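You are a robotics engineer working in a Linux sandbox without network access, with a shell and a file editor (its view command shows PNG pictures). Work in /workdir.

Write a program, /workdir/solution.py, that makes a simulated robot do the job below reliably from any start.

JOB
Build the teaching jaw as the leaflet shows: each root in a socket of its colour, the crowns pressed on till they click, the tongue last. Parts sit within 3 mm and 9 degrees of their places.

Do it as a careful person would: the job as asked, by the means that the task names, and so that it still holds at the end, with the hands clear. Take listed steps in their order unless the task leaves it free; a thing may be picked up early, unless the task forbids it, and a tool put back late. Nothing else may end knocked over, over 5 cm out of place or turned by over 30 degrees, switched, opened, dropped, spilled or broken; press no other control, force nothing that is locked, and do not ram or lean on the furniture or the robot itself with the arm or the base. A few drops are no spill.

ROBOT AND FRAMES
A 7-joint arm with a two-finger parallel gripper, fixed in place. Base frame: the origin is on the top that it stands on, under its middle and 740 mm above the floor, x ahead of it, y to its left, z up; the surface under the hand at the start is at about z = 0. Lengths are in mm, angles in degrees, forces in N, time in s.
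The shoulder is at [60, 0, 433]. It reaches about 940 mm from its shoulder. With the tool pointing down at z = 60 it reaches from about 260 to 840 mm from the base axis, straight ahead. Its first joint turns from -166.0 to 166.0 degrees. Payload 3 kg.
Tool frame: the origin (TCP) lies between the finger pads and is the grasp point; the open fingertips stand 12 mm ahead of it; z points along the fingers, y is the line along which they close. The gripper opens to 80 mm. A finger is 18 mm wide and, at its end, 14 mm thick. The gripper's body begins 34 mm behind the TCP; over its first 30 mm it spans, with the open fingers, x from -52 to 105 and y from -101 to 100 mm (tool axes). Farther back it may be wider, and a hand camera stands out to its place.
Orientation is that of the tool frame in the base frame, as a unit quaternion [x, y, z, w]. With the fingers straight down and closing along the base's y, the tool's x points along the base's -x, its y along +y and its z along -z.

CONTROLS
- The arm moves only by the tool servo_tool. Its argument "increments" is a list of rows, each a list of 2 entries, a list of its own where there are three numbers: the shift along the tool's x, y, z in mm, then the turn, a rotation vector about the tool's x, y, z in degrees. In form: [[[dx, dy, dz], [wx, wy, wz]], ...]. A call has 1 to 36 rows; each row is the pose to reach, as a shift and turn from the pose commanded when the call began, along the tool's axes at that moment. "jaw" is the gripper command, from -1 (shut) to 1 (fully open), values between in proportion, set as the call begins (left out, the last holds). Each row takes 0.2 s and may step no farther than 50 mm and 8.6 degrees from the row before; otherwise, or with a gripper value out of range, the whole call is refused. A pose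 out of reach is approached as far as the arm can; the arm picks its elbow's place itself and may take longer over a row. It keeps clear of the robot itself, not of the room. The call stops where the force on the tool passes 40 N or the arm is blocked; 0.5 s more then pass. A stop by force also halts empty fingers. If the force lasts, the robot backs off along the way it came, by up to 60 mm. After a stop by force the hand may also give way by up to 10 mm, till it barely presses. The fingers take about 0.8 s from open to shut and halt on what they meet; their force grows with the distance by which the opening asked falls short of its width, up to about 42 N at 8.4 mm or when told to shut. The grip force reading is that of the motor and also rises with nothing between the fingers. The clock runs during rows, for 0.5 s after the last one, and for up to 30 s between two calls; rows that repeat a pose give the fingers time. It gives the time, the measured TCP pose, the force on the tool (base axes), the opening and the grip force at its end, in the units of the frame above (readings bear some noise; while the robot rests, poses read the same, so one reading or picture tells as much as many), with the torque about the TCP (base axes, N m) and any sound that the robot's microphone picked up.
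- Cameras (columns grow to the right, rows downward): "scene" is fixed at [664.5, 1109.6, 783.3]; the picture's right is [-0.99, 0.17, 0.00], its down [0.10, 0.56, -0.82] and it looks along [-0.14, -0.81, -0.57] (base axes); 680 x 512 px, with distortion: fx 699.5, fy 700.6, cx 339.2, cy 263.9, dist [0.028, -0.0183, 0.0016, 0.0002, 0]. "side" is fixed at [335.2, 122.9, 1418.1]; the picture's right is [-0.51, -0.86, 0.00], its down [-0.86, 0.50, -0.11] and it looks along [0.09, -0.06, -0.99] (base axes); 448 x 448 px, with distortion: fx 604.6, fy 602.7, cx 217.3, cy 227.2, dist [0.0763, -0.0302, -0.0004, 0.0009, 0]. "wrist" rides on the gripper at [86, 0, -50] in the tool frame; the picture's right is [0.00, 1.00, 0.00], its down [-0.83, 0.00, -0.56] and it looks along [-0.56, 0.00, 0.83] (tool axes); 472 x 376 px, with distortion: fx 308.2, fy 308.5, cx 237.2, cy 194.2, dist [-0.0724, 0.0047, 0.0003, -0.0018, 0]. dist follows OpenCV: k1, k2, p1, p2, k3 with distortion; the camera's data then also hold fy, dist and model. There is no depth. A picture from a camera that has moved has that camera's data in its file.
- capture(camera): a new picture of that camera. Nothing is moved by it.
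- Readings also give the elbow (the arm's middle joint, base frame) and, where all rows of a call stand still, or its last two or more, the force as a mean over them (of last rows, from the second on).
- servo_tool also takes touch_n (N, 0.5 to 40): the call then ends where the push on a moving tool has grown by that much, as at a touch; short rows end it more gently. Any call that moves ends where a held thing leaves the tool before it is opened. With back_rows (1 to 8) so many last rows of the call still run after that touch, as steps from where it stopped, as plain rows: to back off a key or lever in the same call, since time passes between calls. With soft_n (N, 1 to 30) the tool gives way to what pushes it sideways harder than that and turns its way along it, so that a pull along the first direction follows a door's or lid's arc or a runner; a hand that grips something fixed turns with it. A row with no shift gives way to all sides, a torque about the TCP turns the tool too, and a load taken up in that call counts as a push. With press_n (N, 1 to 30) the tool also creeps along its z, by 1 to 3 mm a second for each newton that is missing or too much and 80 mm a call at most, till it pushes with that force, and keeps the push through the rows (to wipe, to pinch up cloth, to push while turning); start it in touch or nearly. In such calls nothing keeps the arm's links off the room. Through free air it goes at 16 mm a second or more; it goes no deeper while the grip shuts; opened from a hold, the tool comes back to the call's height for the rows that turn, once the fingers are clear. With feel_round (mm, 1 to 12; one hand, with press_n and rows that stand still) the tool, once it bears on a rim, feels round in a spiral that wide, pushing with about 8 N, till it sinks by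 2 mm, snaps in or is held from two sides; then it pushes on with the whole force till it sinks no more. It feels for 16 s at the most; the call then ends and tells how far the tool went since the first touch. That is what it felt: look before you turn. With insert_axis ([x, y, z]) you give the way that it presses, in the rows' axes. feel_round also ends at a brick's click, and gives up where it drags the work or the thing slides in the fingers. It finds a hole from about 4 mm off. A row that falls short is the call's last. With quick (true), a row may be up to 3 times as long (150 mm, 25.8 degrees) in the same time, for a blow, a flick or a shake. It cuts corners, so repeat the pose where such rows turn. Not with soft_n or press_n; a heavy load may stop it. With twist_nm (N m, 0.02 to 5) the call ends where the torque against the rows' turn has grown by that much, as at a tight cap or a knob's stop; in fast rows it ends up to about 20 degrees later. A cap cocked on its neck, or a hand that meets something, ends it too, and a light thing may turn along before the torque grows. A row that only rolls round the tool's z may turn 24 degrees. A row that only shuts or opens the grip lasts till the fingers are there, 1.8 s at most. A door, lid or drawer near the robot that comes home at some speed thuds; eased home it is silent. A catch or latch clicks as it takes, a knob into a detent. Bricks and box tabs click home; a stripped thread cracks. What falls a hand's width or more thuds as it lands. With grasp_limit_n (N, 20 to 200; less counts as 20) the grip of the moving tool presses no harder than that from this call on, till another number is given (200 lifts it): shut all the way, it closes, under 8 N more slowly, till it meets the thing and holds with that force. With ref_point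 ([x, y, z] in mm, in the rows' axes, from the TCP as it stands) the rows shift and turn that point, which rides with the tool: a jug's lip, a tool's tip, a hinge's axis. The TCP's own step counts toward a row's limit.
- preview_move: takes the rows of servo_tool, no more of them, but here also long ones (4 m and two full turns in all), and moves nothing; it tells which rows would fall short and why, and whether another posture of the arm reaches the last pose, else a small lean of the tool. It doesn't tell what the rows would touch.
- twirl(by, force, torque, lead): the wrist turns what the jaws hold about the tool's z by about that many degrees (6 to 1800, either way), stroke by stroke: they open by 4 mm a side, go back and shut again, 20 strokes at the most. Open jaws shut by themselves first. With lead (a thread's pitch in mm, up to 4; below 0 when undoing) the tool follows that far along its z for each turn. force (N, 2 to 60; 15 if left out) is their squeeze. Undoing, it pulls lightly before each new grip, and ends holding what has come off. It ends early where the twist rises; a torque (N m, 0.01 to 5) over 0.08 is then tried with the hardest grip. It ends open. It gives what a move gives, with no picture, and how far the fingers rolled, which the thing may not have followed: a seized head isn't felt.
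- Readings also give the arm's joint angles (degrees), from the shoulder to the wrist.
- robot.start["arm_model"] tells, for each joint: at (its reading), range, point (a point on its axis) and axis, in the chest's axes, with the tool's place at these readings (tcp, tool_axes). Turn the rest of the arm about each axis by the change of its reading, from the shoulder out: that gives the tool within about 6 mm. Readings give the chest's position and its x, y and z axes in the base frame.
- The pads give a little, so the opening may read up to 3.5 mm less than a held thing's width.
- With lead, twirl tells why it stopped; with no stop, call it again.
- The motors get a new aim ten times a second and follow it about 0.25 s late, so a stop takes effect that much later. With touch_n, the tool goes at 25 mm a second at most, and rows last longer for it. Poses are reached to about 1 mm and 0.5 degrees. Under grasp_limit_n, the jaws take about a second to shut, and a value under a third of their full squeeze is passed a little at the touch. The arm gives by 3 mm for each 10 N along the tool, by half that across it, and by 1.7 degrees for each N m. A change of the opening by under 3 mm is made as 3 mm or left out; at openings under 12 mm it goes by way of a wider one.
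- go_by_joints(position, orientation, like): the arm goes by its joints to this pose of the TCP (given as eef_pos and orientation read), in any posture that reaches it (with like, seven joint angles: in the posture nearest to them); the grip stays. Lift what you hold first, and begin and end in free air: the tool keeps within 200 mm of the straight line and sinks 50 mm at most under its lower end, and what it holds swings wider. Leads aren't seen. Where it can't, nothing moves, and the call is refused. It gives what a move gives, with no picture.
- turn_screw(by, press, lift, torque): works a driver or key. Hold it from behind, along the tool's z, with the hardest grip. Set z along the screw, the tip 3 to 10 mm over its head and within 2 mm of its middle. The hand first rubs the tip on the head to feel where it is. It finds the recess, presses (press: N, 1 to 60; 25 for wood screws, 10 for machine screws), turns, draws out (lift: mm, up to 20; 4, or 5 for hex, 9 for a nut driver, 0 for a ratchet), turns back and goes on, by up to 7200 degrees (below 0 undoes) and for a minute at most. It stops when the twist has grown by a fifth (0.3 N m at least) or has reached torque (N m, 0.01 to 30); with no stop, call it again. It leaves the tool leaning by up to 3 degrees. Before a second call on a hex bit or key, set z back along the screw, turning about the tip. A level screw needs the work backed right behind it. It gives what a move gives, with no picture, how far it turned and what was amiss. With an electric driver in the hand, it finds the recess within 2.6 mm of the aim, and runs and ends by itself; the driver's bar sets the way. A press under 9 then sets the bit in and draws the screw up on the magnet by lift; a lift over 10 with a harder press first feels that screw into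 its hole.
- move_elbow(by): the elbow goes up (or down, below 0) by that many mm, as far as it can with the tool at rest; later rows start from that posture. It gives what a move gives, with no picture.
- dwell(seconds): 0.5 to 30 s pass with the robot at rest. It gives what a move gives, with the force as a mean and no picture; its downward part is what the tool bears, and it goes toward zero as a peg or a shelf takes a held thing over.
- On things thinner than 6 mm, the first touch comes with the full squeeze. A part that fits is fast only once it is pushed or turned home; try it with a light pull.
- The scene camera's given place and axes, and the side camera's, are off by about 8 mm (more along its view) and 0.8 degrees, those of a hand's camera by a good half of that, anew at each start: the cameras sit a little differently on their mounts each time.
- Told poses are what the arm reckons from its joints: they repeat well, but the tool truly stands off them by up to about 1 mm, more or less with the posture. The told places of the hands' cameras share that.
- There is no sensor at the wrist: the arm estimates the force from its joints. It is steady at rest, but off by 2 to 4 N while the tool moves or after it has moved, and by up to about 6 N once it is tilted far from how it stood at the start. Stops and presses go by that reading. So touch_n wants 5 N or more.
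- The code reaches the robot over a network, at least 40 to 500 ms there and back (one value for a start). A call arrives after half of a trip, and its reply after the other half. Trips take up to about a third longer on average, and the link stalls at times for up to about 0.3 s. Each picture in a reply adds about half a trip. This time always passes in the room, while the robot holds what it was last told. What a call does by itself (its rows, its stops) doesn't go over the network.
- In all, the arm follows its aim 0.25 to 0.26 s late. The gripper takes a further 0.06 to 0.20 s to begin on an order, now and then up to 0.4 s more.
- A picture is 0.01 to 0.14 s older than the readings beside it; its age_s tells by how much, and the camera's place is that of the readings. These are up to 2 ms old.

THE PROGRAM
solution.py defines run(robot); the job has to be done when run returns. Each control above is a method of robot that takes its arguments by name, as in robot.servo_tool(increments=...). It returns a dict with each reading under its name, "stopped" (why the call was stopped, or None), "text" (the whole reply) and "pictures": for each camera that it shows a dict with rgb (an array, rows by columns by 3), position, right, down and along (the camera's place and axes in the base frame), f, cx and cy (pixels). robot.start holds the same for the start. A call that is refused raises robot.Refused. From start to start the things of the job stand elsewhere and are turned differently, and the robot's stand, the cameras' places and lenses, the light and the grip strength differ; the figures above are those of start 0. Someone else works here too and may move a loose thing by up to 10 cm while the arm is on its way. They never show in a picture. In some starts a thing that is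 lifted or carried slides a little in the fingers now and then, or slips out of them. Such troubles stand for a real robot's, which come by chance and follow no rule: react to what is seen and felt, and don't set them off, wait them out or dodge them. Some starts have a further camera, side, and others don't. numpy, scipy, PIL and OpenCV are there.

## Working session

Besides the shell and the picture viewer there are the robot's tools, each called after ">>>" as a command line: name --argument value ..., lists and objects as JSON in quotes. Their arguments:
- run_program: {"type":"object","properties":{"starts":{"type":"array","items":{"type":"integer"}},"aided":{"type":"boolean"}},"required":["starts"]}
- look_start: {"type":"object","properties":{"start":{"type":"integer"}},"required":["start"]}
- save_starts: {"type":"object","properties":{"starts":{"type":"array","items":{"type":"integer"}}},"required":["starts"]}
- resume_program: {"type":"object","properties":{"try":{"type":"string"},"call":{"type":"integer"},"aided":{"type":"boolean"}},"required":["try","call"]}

Start 0 reads:
clock: 0.0
eef_pos: [480.8, 62.3, 301.8]
orientation: [0.0, 1.0, 0.0, -0.001]
ft_force: [0.0, 0.0, 0.0]
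ft_torque: [0.0, 0.0, 0.0]
finger_gap: 80.1
grasp_force: 0.1
joint angles: [6.1, -8.7, 2.4, 150.1, 0.6, 38.7, 8.0]
elbow: [93.1, 7.0, 757.9]
chest position: [-0.0, -0.1, 432.9]
chest axes: [[1.0, 0.0002, 0.0], [-0.0002, 1.0, 0.0], [0.0, 0.0, 1.0]]
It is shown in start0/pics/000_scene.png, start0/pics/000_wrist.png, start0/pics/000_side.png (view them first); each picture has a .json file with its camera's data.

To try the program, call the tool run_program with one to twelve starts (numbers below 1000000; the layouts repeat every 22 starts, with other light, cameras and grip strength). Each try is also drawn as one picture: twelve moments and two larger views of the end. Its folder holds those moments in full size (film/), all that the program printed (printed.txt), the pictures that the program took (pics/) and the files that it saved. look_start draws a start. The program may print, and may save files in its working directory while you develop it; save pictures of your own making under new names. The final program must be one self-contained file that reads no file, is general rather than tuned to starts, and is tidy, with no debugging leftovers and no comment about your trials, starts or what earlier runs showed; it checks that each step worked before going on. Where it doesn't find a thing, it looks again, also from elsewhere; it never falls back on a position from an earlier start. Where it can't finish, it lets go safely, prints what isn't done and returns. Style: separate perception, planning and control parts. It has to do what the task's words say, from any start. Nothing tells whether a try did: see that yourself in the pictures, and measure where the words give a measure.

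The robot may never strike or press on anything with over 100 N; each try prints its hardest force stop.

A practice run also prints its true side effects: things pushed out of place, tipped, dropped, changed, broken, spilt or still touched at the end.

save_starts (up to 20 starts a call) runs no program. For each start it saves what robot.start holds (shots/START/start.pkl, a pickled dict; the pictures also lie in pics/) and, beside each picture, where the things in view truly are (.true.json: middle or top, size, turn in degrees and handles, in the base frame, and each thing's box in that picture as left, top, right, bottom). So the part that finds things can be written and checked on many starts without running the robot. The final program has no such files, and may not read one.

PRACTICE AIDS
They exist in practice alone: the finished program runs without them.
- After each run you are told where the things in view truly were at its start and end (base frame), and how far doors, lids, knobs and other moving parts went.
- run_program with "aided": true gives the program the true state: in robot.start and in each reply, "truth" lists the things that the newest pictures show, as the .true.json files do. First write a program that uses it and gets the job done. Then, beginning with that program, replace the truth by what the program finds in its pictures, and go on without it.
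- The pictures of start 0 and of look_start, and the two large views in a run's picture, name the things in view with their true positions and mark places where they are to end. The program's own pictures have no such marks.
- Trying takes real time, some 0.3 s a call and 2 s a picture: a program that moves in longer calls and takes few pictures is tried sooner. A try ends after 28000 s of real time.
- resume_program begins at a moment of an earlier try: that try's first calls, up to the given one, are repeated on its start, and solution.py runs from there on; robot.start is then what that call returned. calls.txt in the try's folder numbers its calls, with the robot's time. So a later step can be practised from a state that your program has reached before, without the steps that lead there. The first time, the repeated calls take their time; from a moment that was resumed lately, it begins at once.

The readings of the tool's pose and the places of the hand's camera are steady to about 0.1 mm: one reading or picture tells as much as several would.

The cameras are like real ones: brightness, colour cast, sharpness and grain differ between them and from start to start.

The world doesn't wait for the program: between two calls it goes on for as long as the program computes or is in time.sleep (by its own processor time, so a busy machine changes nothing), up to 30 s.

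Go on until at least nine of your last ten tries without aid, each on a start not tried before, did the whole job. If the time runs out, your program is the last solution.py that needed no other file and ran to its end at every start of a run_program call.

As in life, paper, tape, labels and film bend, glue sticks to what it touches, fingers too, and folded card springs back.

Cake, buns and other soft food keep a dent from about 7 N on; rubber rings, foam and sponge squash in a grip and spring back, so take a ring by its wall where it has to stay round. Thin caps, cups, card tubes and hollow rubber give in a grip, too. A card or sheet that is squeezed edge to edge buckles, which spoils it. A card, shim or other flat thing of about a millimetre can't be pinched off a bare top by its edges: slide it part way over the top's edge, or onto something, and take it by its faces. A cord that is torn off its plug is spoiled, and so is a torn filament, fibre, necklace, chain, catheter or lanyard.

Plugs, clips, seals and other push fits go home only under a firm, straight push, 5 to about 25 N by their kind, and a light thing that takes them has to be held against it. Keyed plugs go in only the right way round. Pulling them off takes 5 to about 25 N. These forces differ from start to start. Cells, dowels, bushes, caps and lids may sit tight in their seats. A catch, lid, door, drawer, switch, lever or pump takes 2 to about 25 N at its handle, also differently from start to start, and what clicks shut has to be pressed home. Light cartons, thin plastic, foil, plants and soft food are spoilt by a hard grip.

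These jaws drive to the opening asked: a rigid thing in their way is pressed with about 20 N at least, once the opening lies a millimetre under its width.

```bash
cd /workdir; ls -laR . | head -50; cat start0/pics/*.json; nproc; free -g; python3 -c "import cv2, scipy, numpy; print(cv2.__version__, scipy.__version__, numpy.__version__)"
```

```text
.:
total 16
drwxr-xr-x  4 agent agent 4096 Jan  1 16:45 .
drwxr-xr-x 22 root  root  4096 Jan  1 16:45 ..
drwxr-xr-x  2 agent agent 4096 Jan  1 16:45 pics
drwxr-xr-x  3 agent agent 4096 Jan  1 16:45 start0

./pics:
total 8
drwxr-xr-x 2 agent agent 4096 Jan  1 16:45 .
drwxr-xr-x 4 agent agent 4096 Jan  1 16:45 ..

./start0:
total 12
drwxr-xr-x 3 agent agent 4096 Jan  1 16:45 .
drwxr-xr-x 4 agent agent 4096 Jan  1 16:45 ..
drwxr-xr-x 2 agent agent 4096 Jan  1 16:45 pics

./start0/pics:
total 1116
drwxr-xr-x 2 agent agent   4096 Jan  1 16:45 .
drwxr-xr-x 3 agent agent   4096 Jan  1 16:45 ..
-rw-r--r-- 1 agent agent    273 Jan  1  1970 000_scene.json
-rw-r--r-- 1 agent agent 514936 Jan  1  1970 000_scene.png
-rw-r--r-- 1 agent agent    272 Jan  1  1970 000_side.json
-rw-r--r-- 1 agent agent 306650 Jan  1  1970 000_side.png
-rw-r--r-- 1 agent agent    271 Jan  1  1970 000_wrist.json
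-rw-r--r-- 1 agent agent 297152 Jan  1  1970 000_wrist.png
{"position": [664.5, 1109.6, 783.3], "right": [-0.9852, 0.1713, 0.0], "down": [0.0978, 0.5624, -0.8211], "along": [-0.1406, -0.8089, -0.5708], "f": 699.5, "cx": 339.2, "cy": 263.9, "fy": 700.6, "dist": [0.028, -0.0183, 0.0016, 0.0002, 0], "model": "radial", "age_s": 0.063}{"position": [335.2, 122.9, 1418.1], "right": [-0.5071, -0.8619, 0.0], "down": [-0.8567, 0.504, -0.1098], "along": [0.0946, -0.0557, -0.994], "f": 604.6, "cx": 217.3, "cy": 227.2, "fy": 602.7, "dist": [0.0763, -0.0302, -0.0004, 0.0009, 0], "model": "radial", "age_s": 0.1}{"position": [395.1, 62.8, 351.9], "right": [0.0007, 1.0, -0.0013], "down": [0.8273, 0.0002, 0.5618], "along": [0.5618, -0.0015, -0.8273], "f": 308.2, "cx": 237.2, "cy": 194.2, "fy": 308.5, "dist": [-0.0724, 0.0047, 0.0003, -0.0018, 0], "model": "radial", "age_s": 0.041}2
               total        used        free      shared  buff/cache   available
Mem:               3           0           3           0           0           3
Swap:              0           0           0
4.12.0 1.16.1 2.3.5
```

View /workdir/start0/pics/000_scene.png

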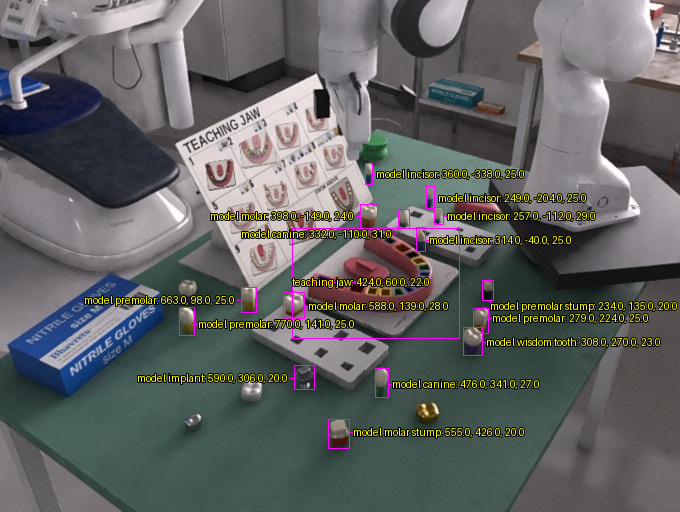

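View /workdir/start0/pics/000_wrist.png

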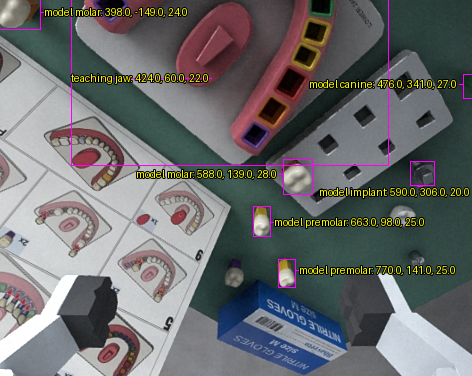

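View /workdir/start0/pics/000_side.png

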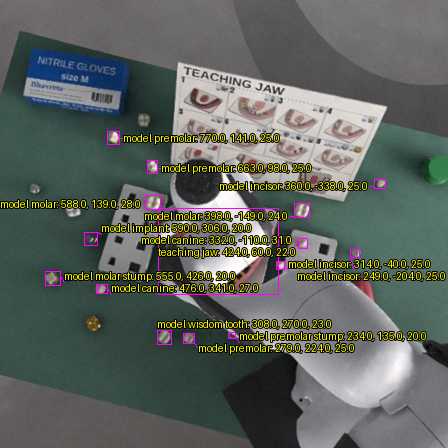

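>>> save_starts --starts '[0,1,2,3,4,5,6,7,8,9,10,11,12,13,14,15,16,17,18,19]'

```text
shots/0: start.pkl, pics/000_scene.true.json, pics/000_wrist.true.json, pics/000_side.true.json
shots/1: start.pkl, pics/000_scene.true.json, pics/000_wrist.true.json, pics/000_side.true.json
shots/2: start.pkl, pics/000_scene.true.json, pics/000_wrist.true.json, pics/000_side.true.json
shots/3: start.pkl, pics/000_scene.true.json, pics/000_wrist.true.json, pics/000_side.true.json
shots/4: start.pkl, pics/000_scene.true.json, pics/000_wrist.true.json, pics/000_side.true.json
shots/5: start.pkl, pics/000_scene.true.json, pics/000_wrist.true.json, pics/000_side.true.json
shots/6: start.pkl, pics/000_scene.true.json, pics/000_wrist.true.json, pics/000_side.true.json
shots/7: start.pkl, pics/000_scene.true.json, pics/000_wrist.true.json, pics/000_side.true.json
shots/8: start.pkl, pics/000_scene.true.json, pics/000_wrist.true.json, pics/000_side.true.json
shots/9: start.pkl, pics/000_scene.true.json, pics/000_wrist.true.json, pics/000_side.true.json
shots/10: start.pkl, pics/000_scene.true.json, pics/000_wrist.true.json, pics/000_side.true.json
shots/11: start.pkl, pics/000_scene.true.json, pics/000_wrist.true.json, pics/000_side.true.json
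shots/12: start.pkl, pics/000_scene.true.json, pics/000_wrist.true.json, pics/000_side.true.json
shots/13: start.pkl, pics/000_scene.true.json, pics/000_wrist.true.json, pics/000_side.true.json
shots/14: start.pkl, pics/000_scene.true.json, pics/000_wrist.true.json, pics/000_side.true.json
shots/15: start.pkl, pics/000_scene.true.json, pics/000_wrist.true.json, pics/000_side.true.json
shots/16: start.pkl, pics/000_scene.true.json, pics/000_wrist.true.json, pics/000_side.true.json
shots/17: start.pkl, pics/000_scene.true.json, pics/000_wrist.true.json, pics/000_side.true.json
shots/18: start.pkl, pics/000_scene.true.json, pics/000_wrist.true.json, pics/000_side.true.json
shots/19: start.pkl, pics/000_scene.true.json, pics/000_wrist.true.json, pics/000_side.true.json
```

```bash
cd /workdir; ls -R shots/0; cat shots/0/pics/000_scene.true.json; echo; cat shots/0/pics/000_wrist.true.json; python3 -c "
import pickle
d=pickle.load(open('shots/0/start.pkl','rb'))
for k,v in d.items():
    if k=='pictures':
        for c,p in v.items(): print(c,{a:(b.shape if a=='rgb' else b) for a,b in p.items()})
    else: print(k,v)
"
```

```text
shots/0:
pics
start.pkl

shots/0/pics:
000_scene.json
000_scene.png
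000_scene.true.json
000_side.json
000_side.png
000_side.true.json
000_wrist.json
000_wrist.png
000_wrist.true.json
{"time_s": 0.0, "things": [{"name": "teaching jaw", "centre": [424.0, 60.0, 22.0], "size": [240.0, 232.0, 43.0], "yaw": -134.0, "tilt": 0, "foot_top_z": [0.0, 43.0], "box": [292, 228, 459, 338]}, {"name": "model incisor", "centre": [314.0, -40.0, 25.0], "size": [17.0, 17.0, 50.0], "yaw": 94.0, "tilt": 0, "foot_top_z": [0.0, 50.0], "box": [416, 227, 425, 251]}, {"name": "model incisor", "centre": [360.0, -338.0, 25.0], "size": [17.0, 17.0, 50.0], "yaw": 36.0, "tilt": 0, "foot_top_z": [0.0, 50.0], "box": [365, 163, 372, 184]}, {"name": "model canine", "centre": [476.0, 341.0, 27.0], "size": [20.0, 21.0, 53.0], "yaw": -19.0, "tilt": 0, "foot_top_z": [0.0, 53.0], "box": [375, 368, 388, 397]}, {"name": "model premolar", "centre": [663.0, 98.0, 25.0], "size": [21.0, 24.0, 49.0], "yaw": -106.0, "tilt": 0, "foot_top_z": [0.0, 49.0], "box": [241, 287, 256, 312]}, {"name": "model premolar", "centre": [279.0, 224.0, 25.0], "size": [21.0, 24.0, 49.0], "yaw": 128.0, "tilt": 0, "foot_top_z": [0.0, 49.0], "box": [473, 308, 488, 333]}, {"name": "model molar stump", "centre": [555.0, 426.0, 20.0], "size": [28.0, 26.0, 39.0], "yaw": 6.0, "tilt": 0, "foot_top_z": [0.0, 39.0], "box": [328, 419, 349, 448]}, {"name": "model molar", "centre": [398.0, -149.0, 24.0], "size": [32.0, 30.0, 47.0], "yaw": 131.0, "tilt": 0, "foot_top_z": [0.0, 47.0], "box": [360, 204, 377, 228]}, {"name": "model wisdom tooth", "centre": [308.0, 270.0, 23.0], "size": [28.0, 26.0, 45.0], "yaw": -69.0, "tilt": 0, "foot_top_z": [0.0, 45.0], "box": [463, 327, 482, 355]}, {"name": "model incisor", "centre": [249.0, -204.0, 25.0], "size": [17.0, 17.0, 50.0], "yaw": -38.0, "tilt": 0, "foot_top_z": [0.0, 50.0], "box":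 [426, 186, 434, 208]}, {"name": "model incisor", "centre": [257.0, -112.0, 29.0], "size": [17.0, 17.0, 50.0], "yaw": 135.0, "tilt": 0, "foot_top_z": [4.0, 54.0], "box": [434, 207, 443, 224]}, {"name": "model canine", "centre": [332.0, -110.0, 31.0], "size": [20.0, 21.0, 53.0], "yaw": -135.0, "tilt": 0, "foot_top_z": [4.0, 57.0], "box": [398, 209, 409, 228]}, {"name": "model premolar", "centre": [770.0, 141.0, 25.0], "size": [21.0, 24.0, 49.0], "yaw": -143.0, "tilt": 0, "foot_top_z": [0.0, 49.0], "box": [179, 307, 194, 335]}, {"name": "model premolar stump", "centre": [234.0, 135.0, 20.0], "size": [18.0, 21.0, 39.0], "yaw": -180.0, "tilt": 0, "foot_top_z": [0.0, 39.0], "box": [482, 280, 493, 300]}, {"name": "model molar", "centre": [588.0, 139.0, 28.0], "size": [32.0, 30.0, 47.0], "yaw": 43.0, "tilt": 0, "foot_top_z": [4.0, 51.0], "box": [283, 292, 304, 318]}, {"name": "model implant", "centre": [590.0, 306.0, 20.0], "size": [28.0, 26.0, 39.0], "yaw": 26.0, "tilt": 0, "foot_top_z": [0.0, 39.0], "box": [294, 365, 314, 389]}]}
{"time_s": 0.0, "things": [{"name": "teaching jaw", "centre": [424.0, 60.0, 22.0], "size": [240.0, 232.0, 43.0], "yaw": -134.0, "tilt": 0, "foot_top_z": [0.0, 43.0], "box": [71, -7, 388, 165]}, {"name": "model incisor", "centre": [314.0, -40.0, 25.0], "size": [17.0, 17.0, 50.0], "yaw": 94.0, "tilt": 0, "foot_top_z": [0.0, 50.0]}, {"name": "model incisor", "centre": [360.0, -338.0, 25.0], "size": [17.0, 17.0, 50.0], "yaw": 36.0, "tilt": 0, "foot_top_z": [0.0, 50.0]}, {"name": "model canine", "centre": [476.0, 341.0, 27.0], "size": [20.0, 21.0, 53.0], "yaw": -19.0, "tilt": 0, "foot_top_z": [0.0, 53.0], "box": [463, 74, 487, 98]}, {"name": "model premolar", "centre": [663.0, 98.0, 25.0], "size": [21.0, 24.0, 49.0], "yaw": -106.0, "tilt": 0, "foot_top_z":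 [0.0, 49.0], "box": [253, 206, 270, 236]}, {"name": "model premolar", "centre": [279.0, 224.0, 25.0], "size": [21.0, 24.0, 49.0], "yaw": 128.0, "tilt": 0, "foot_top_z": [0.0, 49.0]}, {"name": "model molar stump", "centre": [555.0, 426.0, 20.0], "size": [28.0, 26.0, 39.0], "yaw": 6.0, "tilt": 0, "foot_top_z": [0.0, 39.0]}, {"name": "model molar", "centre": [398.0, -149.0, 24.0], "size": [32.0, 30.0, 47.0], "yaw": 131.0, "tilt": 0, "foot_top_z": [0.0, 47.0], "box": [-11, -5, 40, 29]}, {"name": "model wisdom tooth", "centre": [308.0, 270.0, 23.0], "size": [28.0, 26.0, 45.0], "yaw": -69.0, "tilt": 0, "foot_top_z": [0.0, 45.0]}, {"name": "model incisor", "centre": [249.0, -204.0, 25.0], "size": [17.0, 17.0, 50.0], "yaw": -38.0, "tilt": 0, "foot_top_z": [0.0, 50.0]}, {"name": "model incisor", "centre": [257.0, -112.0, 29.0], "size": [17.0, 17.0, 50.0], "yaw": 135.0, "tilt": 0, "foot_top_z": [4.0, 54.0]}, {"name": "model canine", "centre": [332.0, -110.0, 31.0], "size": [20.0, 21.0, 53.0], "yaw": -135.0, "tilt": 0, "foot_top_z": [4.0, 57.0]}, {"name": "model premolar", "centre": [770.0, 141.0, 25.0], "size": [21.0, 24.0, 49.0], "yaw": -143.0, "tilt": 0, "foot_top_z": [0.0, 49.0], "box": [278, 259, 295, 287]}, {"name": "model premolar stump", "centre": [234.0, 135.0, 20.0], "size": [18.0, 21.0, 39.0], "yaw": -180.0, "tilt": 0, "foot_top_z": [0.0, 39.0]}, {"name": "model molar", "centre": [588.0, 139.0, 28.0], "size": [32.0, 30.0, 47.0], "yaw": 43.0, "tilt": 0, "foot_top_z": [4.0, 51.0], "box": [283, 159, 312, 194]}, {"name": "model implant", "centre": [590.0, 306.0, 20.0], "size": [28.0, 26.0, 39.0], "yaw": 26.0, "tilt": 0, "foot_top_z": [0.0, 39.0], "box": [410, 161, 434, 185]}]}stopped None
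text clock: 0.0
eef_pos: [480.8, 62.3, 301.8]
orientation: [0.0, 1.0, 0.0, -0.001]
ft_force: [0.0, 0.0, 0.0]
ft_torque: [0.0, 0.0, 0.0]
finger_gap: 80.1
grasp_force: 0.1
joint angles: [6.1, -8.7, 2.4, 150.1, 0.6, 38.7, 8.0]
elbow: [93.1, 7.0, 757.9]
chest position: [-0.0, -0.1, 432.9]
chest axes: [[1.0, 0.0002, 0.0], [-0.0002, 1.0, 0.0], [0.0, 0.0, 1.0]]
clock 0.0
eef_pos [480.8, 62.3, 301.8]
orientation [0.0, 1.0, 0.0, -0.001]
ft_force [0.0, 0.0, 0.0]
ft_torque [0.0, 0.0, 0.0]
finger_gap 80.1
grasp_force 0.1
joint angles [6.1, -8.7, 2.4, 150.1, 0.6, 38.7, 8.0]
elbow [93.1, 7.0, 757.9]
chest position [-0.0, -0.1, 432.9]
chest axes [[1.0, 0.0002, 0.0], [-0.0002, 1.0, 0.0], [0.0, 0.0, 1.0]]
scene {'position': array([ 664.5, 1109.6,  783.3]), 'right': array([-0.9852,  0.1713,  0.    ]), 'down': array([ 0.0978,  0.5624, -0.8211]), 'along': array([-0.1406, -0.8089, -0.5708]), 'f': 699.5, 'cx': 339.2, 'cy': 263.9, 'fy': 700.6, 'dist': array([ 0.028 , -0.0183,  0.0016,  0.0002,  0.    ]), 'model': 'radial', 'age_s': 0.063, 'rgb': (512, 680, 3)}
wrist {'position': array([395.1,  62.8, 351.9]), 'right': array([ 7.0e-04,  1.0e+00, -1.3e-03]), 'down': array([8.273e-01, 2.000e-04, 5.618e-01]), 'along': array([ 0.5618, -0.0015, -0.8273]), 'f': 308.2, 'cx': 237.2, 'cy': 194.2, 'fy': 308.5, 'dist': array([-0.0724,  0.0047,  0.0003, -0.0018,  0.    ]), 'model': 'radial', 'age_s': 0.041, 'rgb': (376, 472, 3)}
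side {'position': array([ 335.2,  122.9, 1418.1]), 'right': array([-0.5071, -0.8619,  0.    ]), 'down': array([-0.8567,  0.504 , -0.1098]), 'along': array([ 0.0946, -0.0557, -0.994 ]), 'f': 604.6, 'cx': 217.3, 'cy': 227.2, 'fy': 602.7, 'dist': array([ 0.0763, -0.0302, -0.0004,  0.0009,  0.    ]), 'model': 'radial', 'age_s': 0.1, 'rgb': (448, 448, 3)}
arm_model {'at': [6.13, -8.71, 2.38, 150.14, 0.58, 38.66, 8.04], 'range': [[-164.0, 164.0], [-99.0, 99.0], [-164.0, 164.0], [6.0, 174.0], [-164.0, 164.0], [-33.0, 179.0], [-209.0, 119.0]], 'point': [[60.0, 0.0, 0.0], [60.0, 0.0, 0.0], [12.4, -5.1, 312.4], [93.0, 7.0, 324.9], [393.8, 50.3, 76.1], [393.8, 50.3, 76.1], [480.8, 62.6, -31.1]], 'axis': [[0.0, 0.0, 1.0], [-0.1068, 0.9943, 0.0], [-0.1506, -0.0162, 0.9885], [-0.1476, 0.989, -0.0063], [0.6173, 0.0872, -0.7819], [-0.1398, 0.9902, 0.0], [-0.0015, -0.0002, -1.0]], 'slides': [False, False, False, False, False, False, False], 'tcp': [480.7, 62.6, -131.1], 'tool_axes': [[-1.0, 0.0, 0.0015], [0.0, 1.0, -0.0002], [-0.0015, -0.0002, -1.0]]}
```

>>> save_starts --starts '[20,21]'

```text
shots/20: start.pkl, pics/000_scene.true.json, pics/000_wrist.true.json, pics/000_side.true.json
shots/21: start.pkl, pics/000_scene.true.json, pics/000_wrist.true.json, pics/000_side.true.json
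```

```bash
cd /workdir; mkdir -p v; python3 -c "
import pickle,cv2,numpy as np
ims=[]
for s in range(22):
    d=pickle.load(open(f'shots/{s}/start.pkl','rb'))
    p=d['pictures']
    print(s,list(p.keys()),d['eef_pos'],d['orientation'],[ (c,p[c]['rgb'].shape,p[c]['position'],p[c]['f']) for c in p])
    im=cv2.resize(p['scene']['rgb'][:,:,::-1],(680,512)).copy()
    cv2.putText(im,str(s),(10,30),0,1,(0,255,255),2)
    ims.append(im)
ims+= [np.zeros_like(ims[0])]*2
for k in range(4):
    a=ims[6*k:6*k+6]
    cv2.imwrite(f'v/sc{k}.png',np.vstack([np.hstack(a[:3]),np.hstack(a[3:])]))
d=pickle.load(open(f'shots/0/start.pkl','rb'))
cv2.imwrite('v/s0.png',cv2.resize(d['pictures']['scene']['rgb'][50:480,150:550,::-1],None,fx=3,fy=3,interpolation=cv2.INTER_CUBIC))
cv2.imwrite('v/w0.png',cv2.resize(d['pictures']['wrist']['rgb'][:,:,::-1],None,fx=3,fy=3,interpolation=cv2.INTER_CUBIC))
"
```

```text
0 ['scene', 'wrist', 'side'] [480.8, 62.3, 301.8] [0.0, 1.0, 0.0, -0.001] [('scene', (512, 680, 3), array([ 664.5, 1109.6,  783.3]), 699.5), ('wrist', (376, 472, 3), array([395.1,  62.8, 351.9]), 308.2), ('side', (448, 448, 3), array([ 335.2,  122.9, 1418.1]), 604.6)]
1 ['scene', 'wrist', 'side'] [443.3, -196.7, 350.3] [-0.001, 1.0, 0.0, 0.0] [('scene', (512, 680, 3), array([575.6, 613.4, 898.6]), 589.8), ('wrist', (376, 472, 3), array([ 357.6, -196.4,  400.1]), 308.2), ('side', (448, 448, 3), array([  69.3,  327.5, 1032.1]), 463.3)]
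2 ['scene', 'wrist', 'side'] [82.1, 428.4, 278.0] [0.0, 1.0, 0.0, 0.0] [('scene', (512, 680, 3), array([393.3, 991.2, 837.9]), 674.5), ('wrist', (376, 472, 3), array([ -4.2, 427.9, 327.8]), 308.2), ('side', (448, 448, 3), array([  81. ,  489.5, 1084.2]), 490.5)]
3 ['scene', 'wrist', 'side'] [480.7, 67.3, 318.0] [0.0, 1.0, 0.0, 0.0] [('scene', (512, 680, 3), array([ 475.6, -728.6, 1186.9]), 699.5), ('wrist', (376, 472, 3), array([394.1,  68.2, 367.7]), 308.2), ('side', (448, 448, 3), array([ 240.3,  469.8, 1388. ]), 604.6)]
4 ['scene', 'wrist', 'side'] [484.8, -20.7, 257.9] [0.0, 1.0, 0.0, 0.0] [('scene', (512, 680, 3), array([553.5, 699.3, 871. ]), 682.2), ('wrist', (376, 472, 3), array([398.3, -20.9, 307.7]), 308.2), ('side', (448, 448, 3), array([ 605. ,  175.6, 1443.8]), 515.8)]
5 ['scene', 'wrist', 'side'] [278.5, 449.5, 325.9] [0.0, 1.0, 0.0, 0.0] [('scene', (512, 680, 3), array([ 692.5, 1108.8, 1077.5]), 699.5), ('wrist', (376, 472, 3), array([192.1, 450.1, 376. ]), 308.2), ('side', (448, 448, 3), array([ 356.9,  404. , 1109.6]), 421.3)]
6 ['scene', 'wrist', 'side'] [478.1, -78.4, 268.5] [-0.002, 1.0, 0.0, 0.0] [('scene', (512, 680, 3), array([748. , 720.5, 823.2]), 614.2), ('wrist', (376, 472, 3), array([392.7, -79.3, 318.3]), 308.2), ('side', (448, 448, 3), array([ 240.3,  372.3, 1075.9]), 421.6)]
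7 ['scene', 'wrist', 'side'] [284.6, 369.3, 305.4] [-0.001, 1.0, 0.0, 0.0] [('scene', (512, 680, 3), array([1026. , 1472.4, 1002.2]), 699.5), ('wrist', (376, 472, 3), array([198.4, 368.5, 355.4]), 308.2), ('side', (448, 448, 3), array([ 392.3,  392.1, 1085.4]), 485.2)]
8 ['scene', 'wrist', 'side'] [180.7, 364.7, 319.1] [0.0, 1.0, 0.0, -0.001] [('scene', (512, 680, 3), array([ 576.2, 1310.3,  861.8]), 699.5), ('wrist', (376, 472, 3), array([ 93.9, 365.3, 369.3]), 308.2), ('side', (448, 448, 3), array([ 278.5,  454.1, 1093.3]), 404.7)]
9 ['scene', 'wrist', 'side'] [451.8, 176.2, 276.8] [-0.001, 1.0, 0.0, 0.0] [('scene', (512, 680, 3), array([ 777.3, 1191.6,  791.7]), 699.5), ('wrist', (376, 472, 3), array([366. , 175.8, 326.8]), 308.2), ('side', (448, 448, 3), array([ 465.4, -105.1, 1439.3]), 568.5)]
10 ['scene', 'wrist', 'side'] [364.7, 349.2, 257.9] [0.001, 1.0, 0.0, 0.0] [('scene', (512, 680, 3), array([652.5, 830.3, 777.5]), 685.9), ('wrist', (376, 472, 3), array([279.1, 349. , 308. ]), 308.2), ('side', (448, 448, 3), array([ 360. ,  533.3, 1410.1]), 604.6)]
11 ['scene', 'wrist', 'side'] [236.3, 397.9, 260.5] [-0.001, 1.0, 0.0, 0.0] [('scene', (512, 680, 3), array([561.9, 924.4, 707.8]), 677.9), ('wrist', (376, 472, 3), array([150.7, 398.1, 310.4]), 308.2), ('side', (448, 448, 3), array([ 336.8,  418.8, 1080.3]), 508.9)]
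12 ['scene', 'wrist', 'side'] [425.9, 340.4, 282.9] [0.0, 1.0, 0.0, 0.001] [('scene', (512, 680, 3), array([ 237.7, -384.6,  891. ]), 480.4), ('wrist', (376, 472, 3), array([338.7, 340.2, 332.7]), 308.2), ('side', (448, 448, 3), array([ 429.6,  575.3, 1379.6]), 604.6)]
13 ['scene', 'wrist', 'side'] [431.3, 346.4, 332.0] [-0.001, 1.0, 0.0, 0.0] [('scene', (512, 680, 3), array([726.7, 941.8, 733.3]), 566.4), ('wrist', (376, 472, 3), array([345.8, 346. , 381.9]), 308.2), ('side', (448, 448, 3), array([ 605.5,  103.3, 1054.3]), 439.9)]
14 ['scene', 'wrist', 'side'] [362.2, 322.8, 327.2] [0.0, 1.0, 0.0, 0.0] [('scene', (512, 680, 3), array([ 557.4, 1524.5, 1194.7]), 699.5), ('wrist', (376, 472, 3), array([276.7, 321.9, 377. ]), 308.2), ('side', (448, 448, 3), array([ 398. , -101.6, 1039.4]), 376.7)]
15 ['scene', 'wrist', 'side'] [465.3, -48.8, 347.0] [-0.001, 1.0, -0.001, 0.001] [('scene', (512, 680, 3), array([630.3, 906.3, 744.3]), 624.1), ('wrist', (376, 472, 3), array([378.2, -48.8, 396.8]), 308.2), ('side', (448, 448, 3), array([ 215.9,  425.8, 1063.7]), 473.6)]
16 ['scene', 'wrist', 'side'] [243.3, 376.9, 299.7] [0.0, 1.0, -0.001, -0.001] [('scene', (512, 680, 3), array([ 550.9, -206. ,  887.3]), 476.3), ('wrist', (376, 472, 3), array([156.7, 376.7, 349.6]), 308.2), ('side', (448, 448, 3), array([  29. ,  370.3, 1071. ]), 520.6)]
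17 ['scene', 'wrist', 'side'] [549.3, -107.5, 246.7] [-0.001, 1.0, 0.0, 0.0] [('scene', (512, 680, 3), array([422.4, 804.2, 816.5]), 699.5), ('wrist', (376, 472, 3), array([ 463.5, -108.3,  296.7]), 308.2), ('side', (448, 448, 3), array([  63. ,  456.5, 1337.5]), 604.6)]
18 ['scene', 'wrist', 'side'] [484.7, 15.7, 313.3] [0.0, 1.0, 0.0, 0.0] [('scene', (512, 680, 3), array([ 651.6, 1251.1,  911.3]), 699.5), ('wrist', (376, 472, 3), array([398.2,  15.2, 362.9]), 308.2), ('side', (448, 448, 3), array([ 328.2,  476.9, 1063.9]), 413.2)]
19 ['scene', 'wrist', 'side'] [485.1, 10.6, 338.5] [0.0, 1.0, 0.0, 0.0] [('scene', (512, 680, 3), array([786.4, 868.6, 705.4]), 590.9), ('wrist', (376, 472, 3), array([399.4,  10.5, 388.4]), 308.2), ('side', (448, 448, 3), array([  68.6,  504.8, 1399. ]), 588.5)]
20 ['scene', 'wrist', 'side'] [243.5, 411.3, 305.1] [0.0, 1.0, 0.0, 0.0] [('scene', (512, 680, 3), array([605.9, 972.6, 652.1]), 645.8), ('wrist', (376, 472, 3), array([156.7, 411.7, 354.9]), 308.2), ('side', (448, 448, 3), array([ 502.3,  175.7, 1087. ]), 462.4)]
21 ['scene', 'wrist', 'side'] [482.0, -53.8, 342.4] [0.0, 1.0, 0.0, 0.0] [('scene', (512, 680, 3), array([449.6, 801.5, 987.7]), 699.5), ('wrist', (376, 472, 3), array([395.5, -53.1, 392.1]), 308.2), ('side', (448, 448, 3), array([ 443. ,  442.1, 1505.1]), 604.6)]
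```

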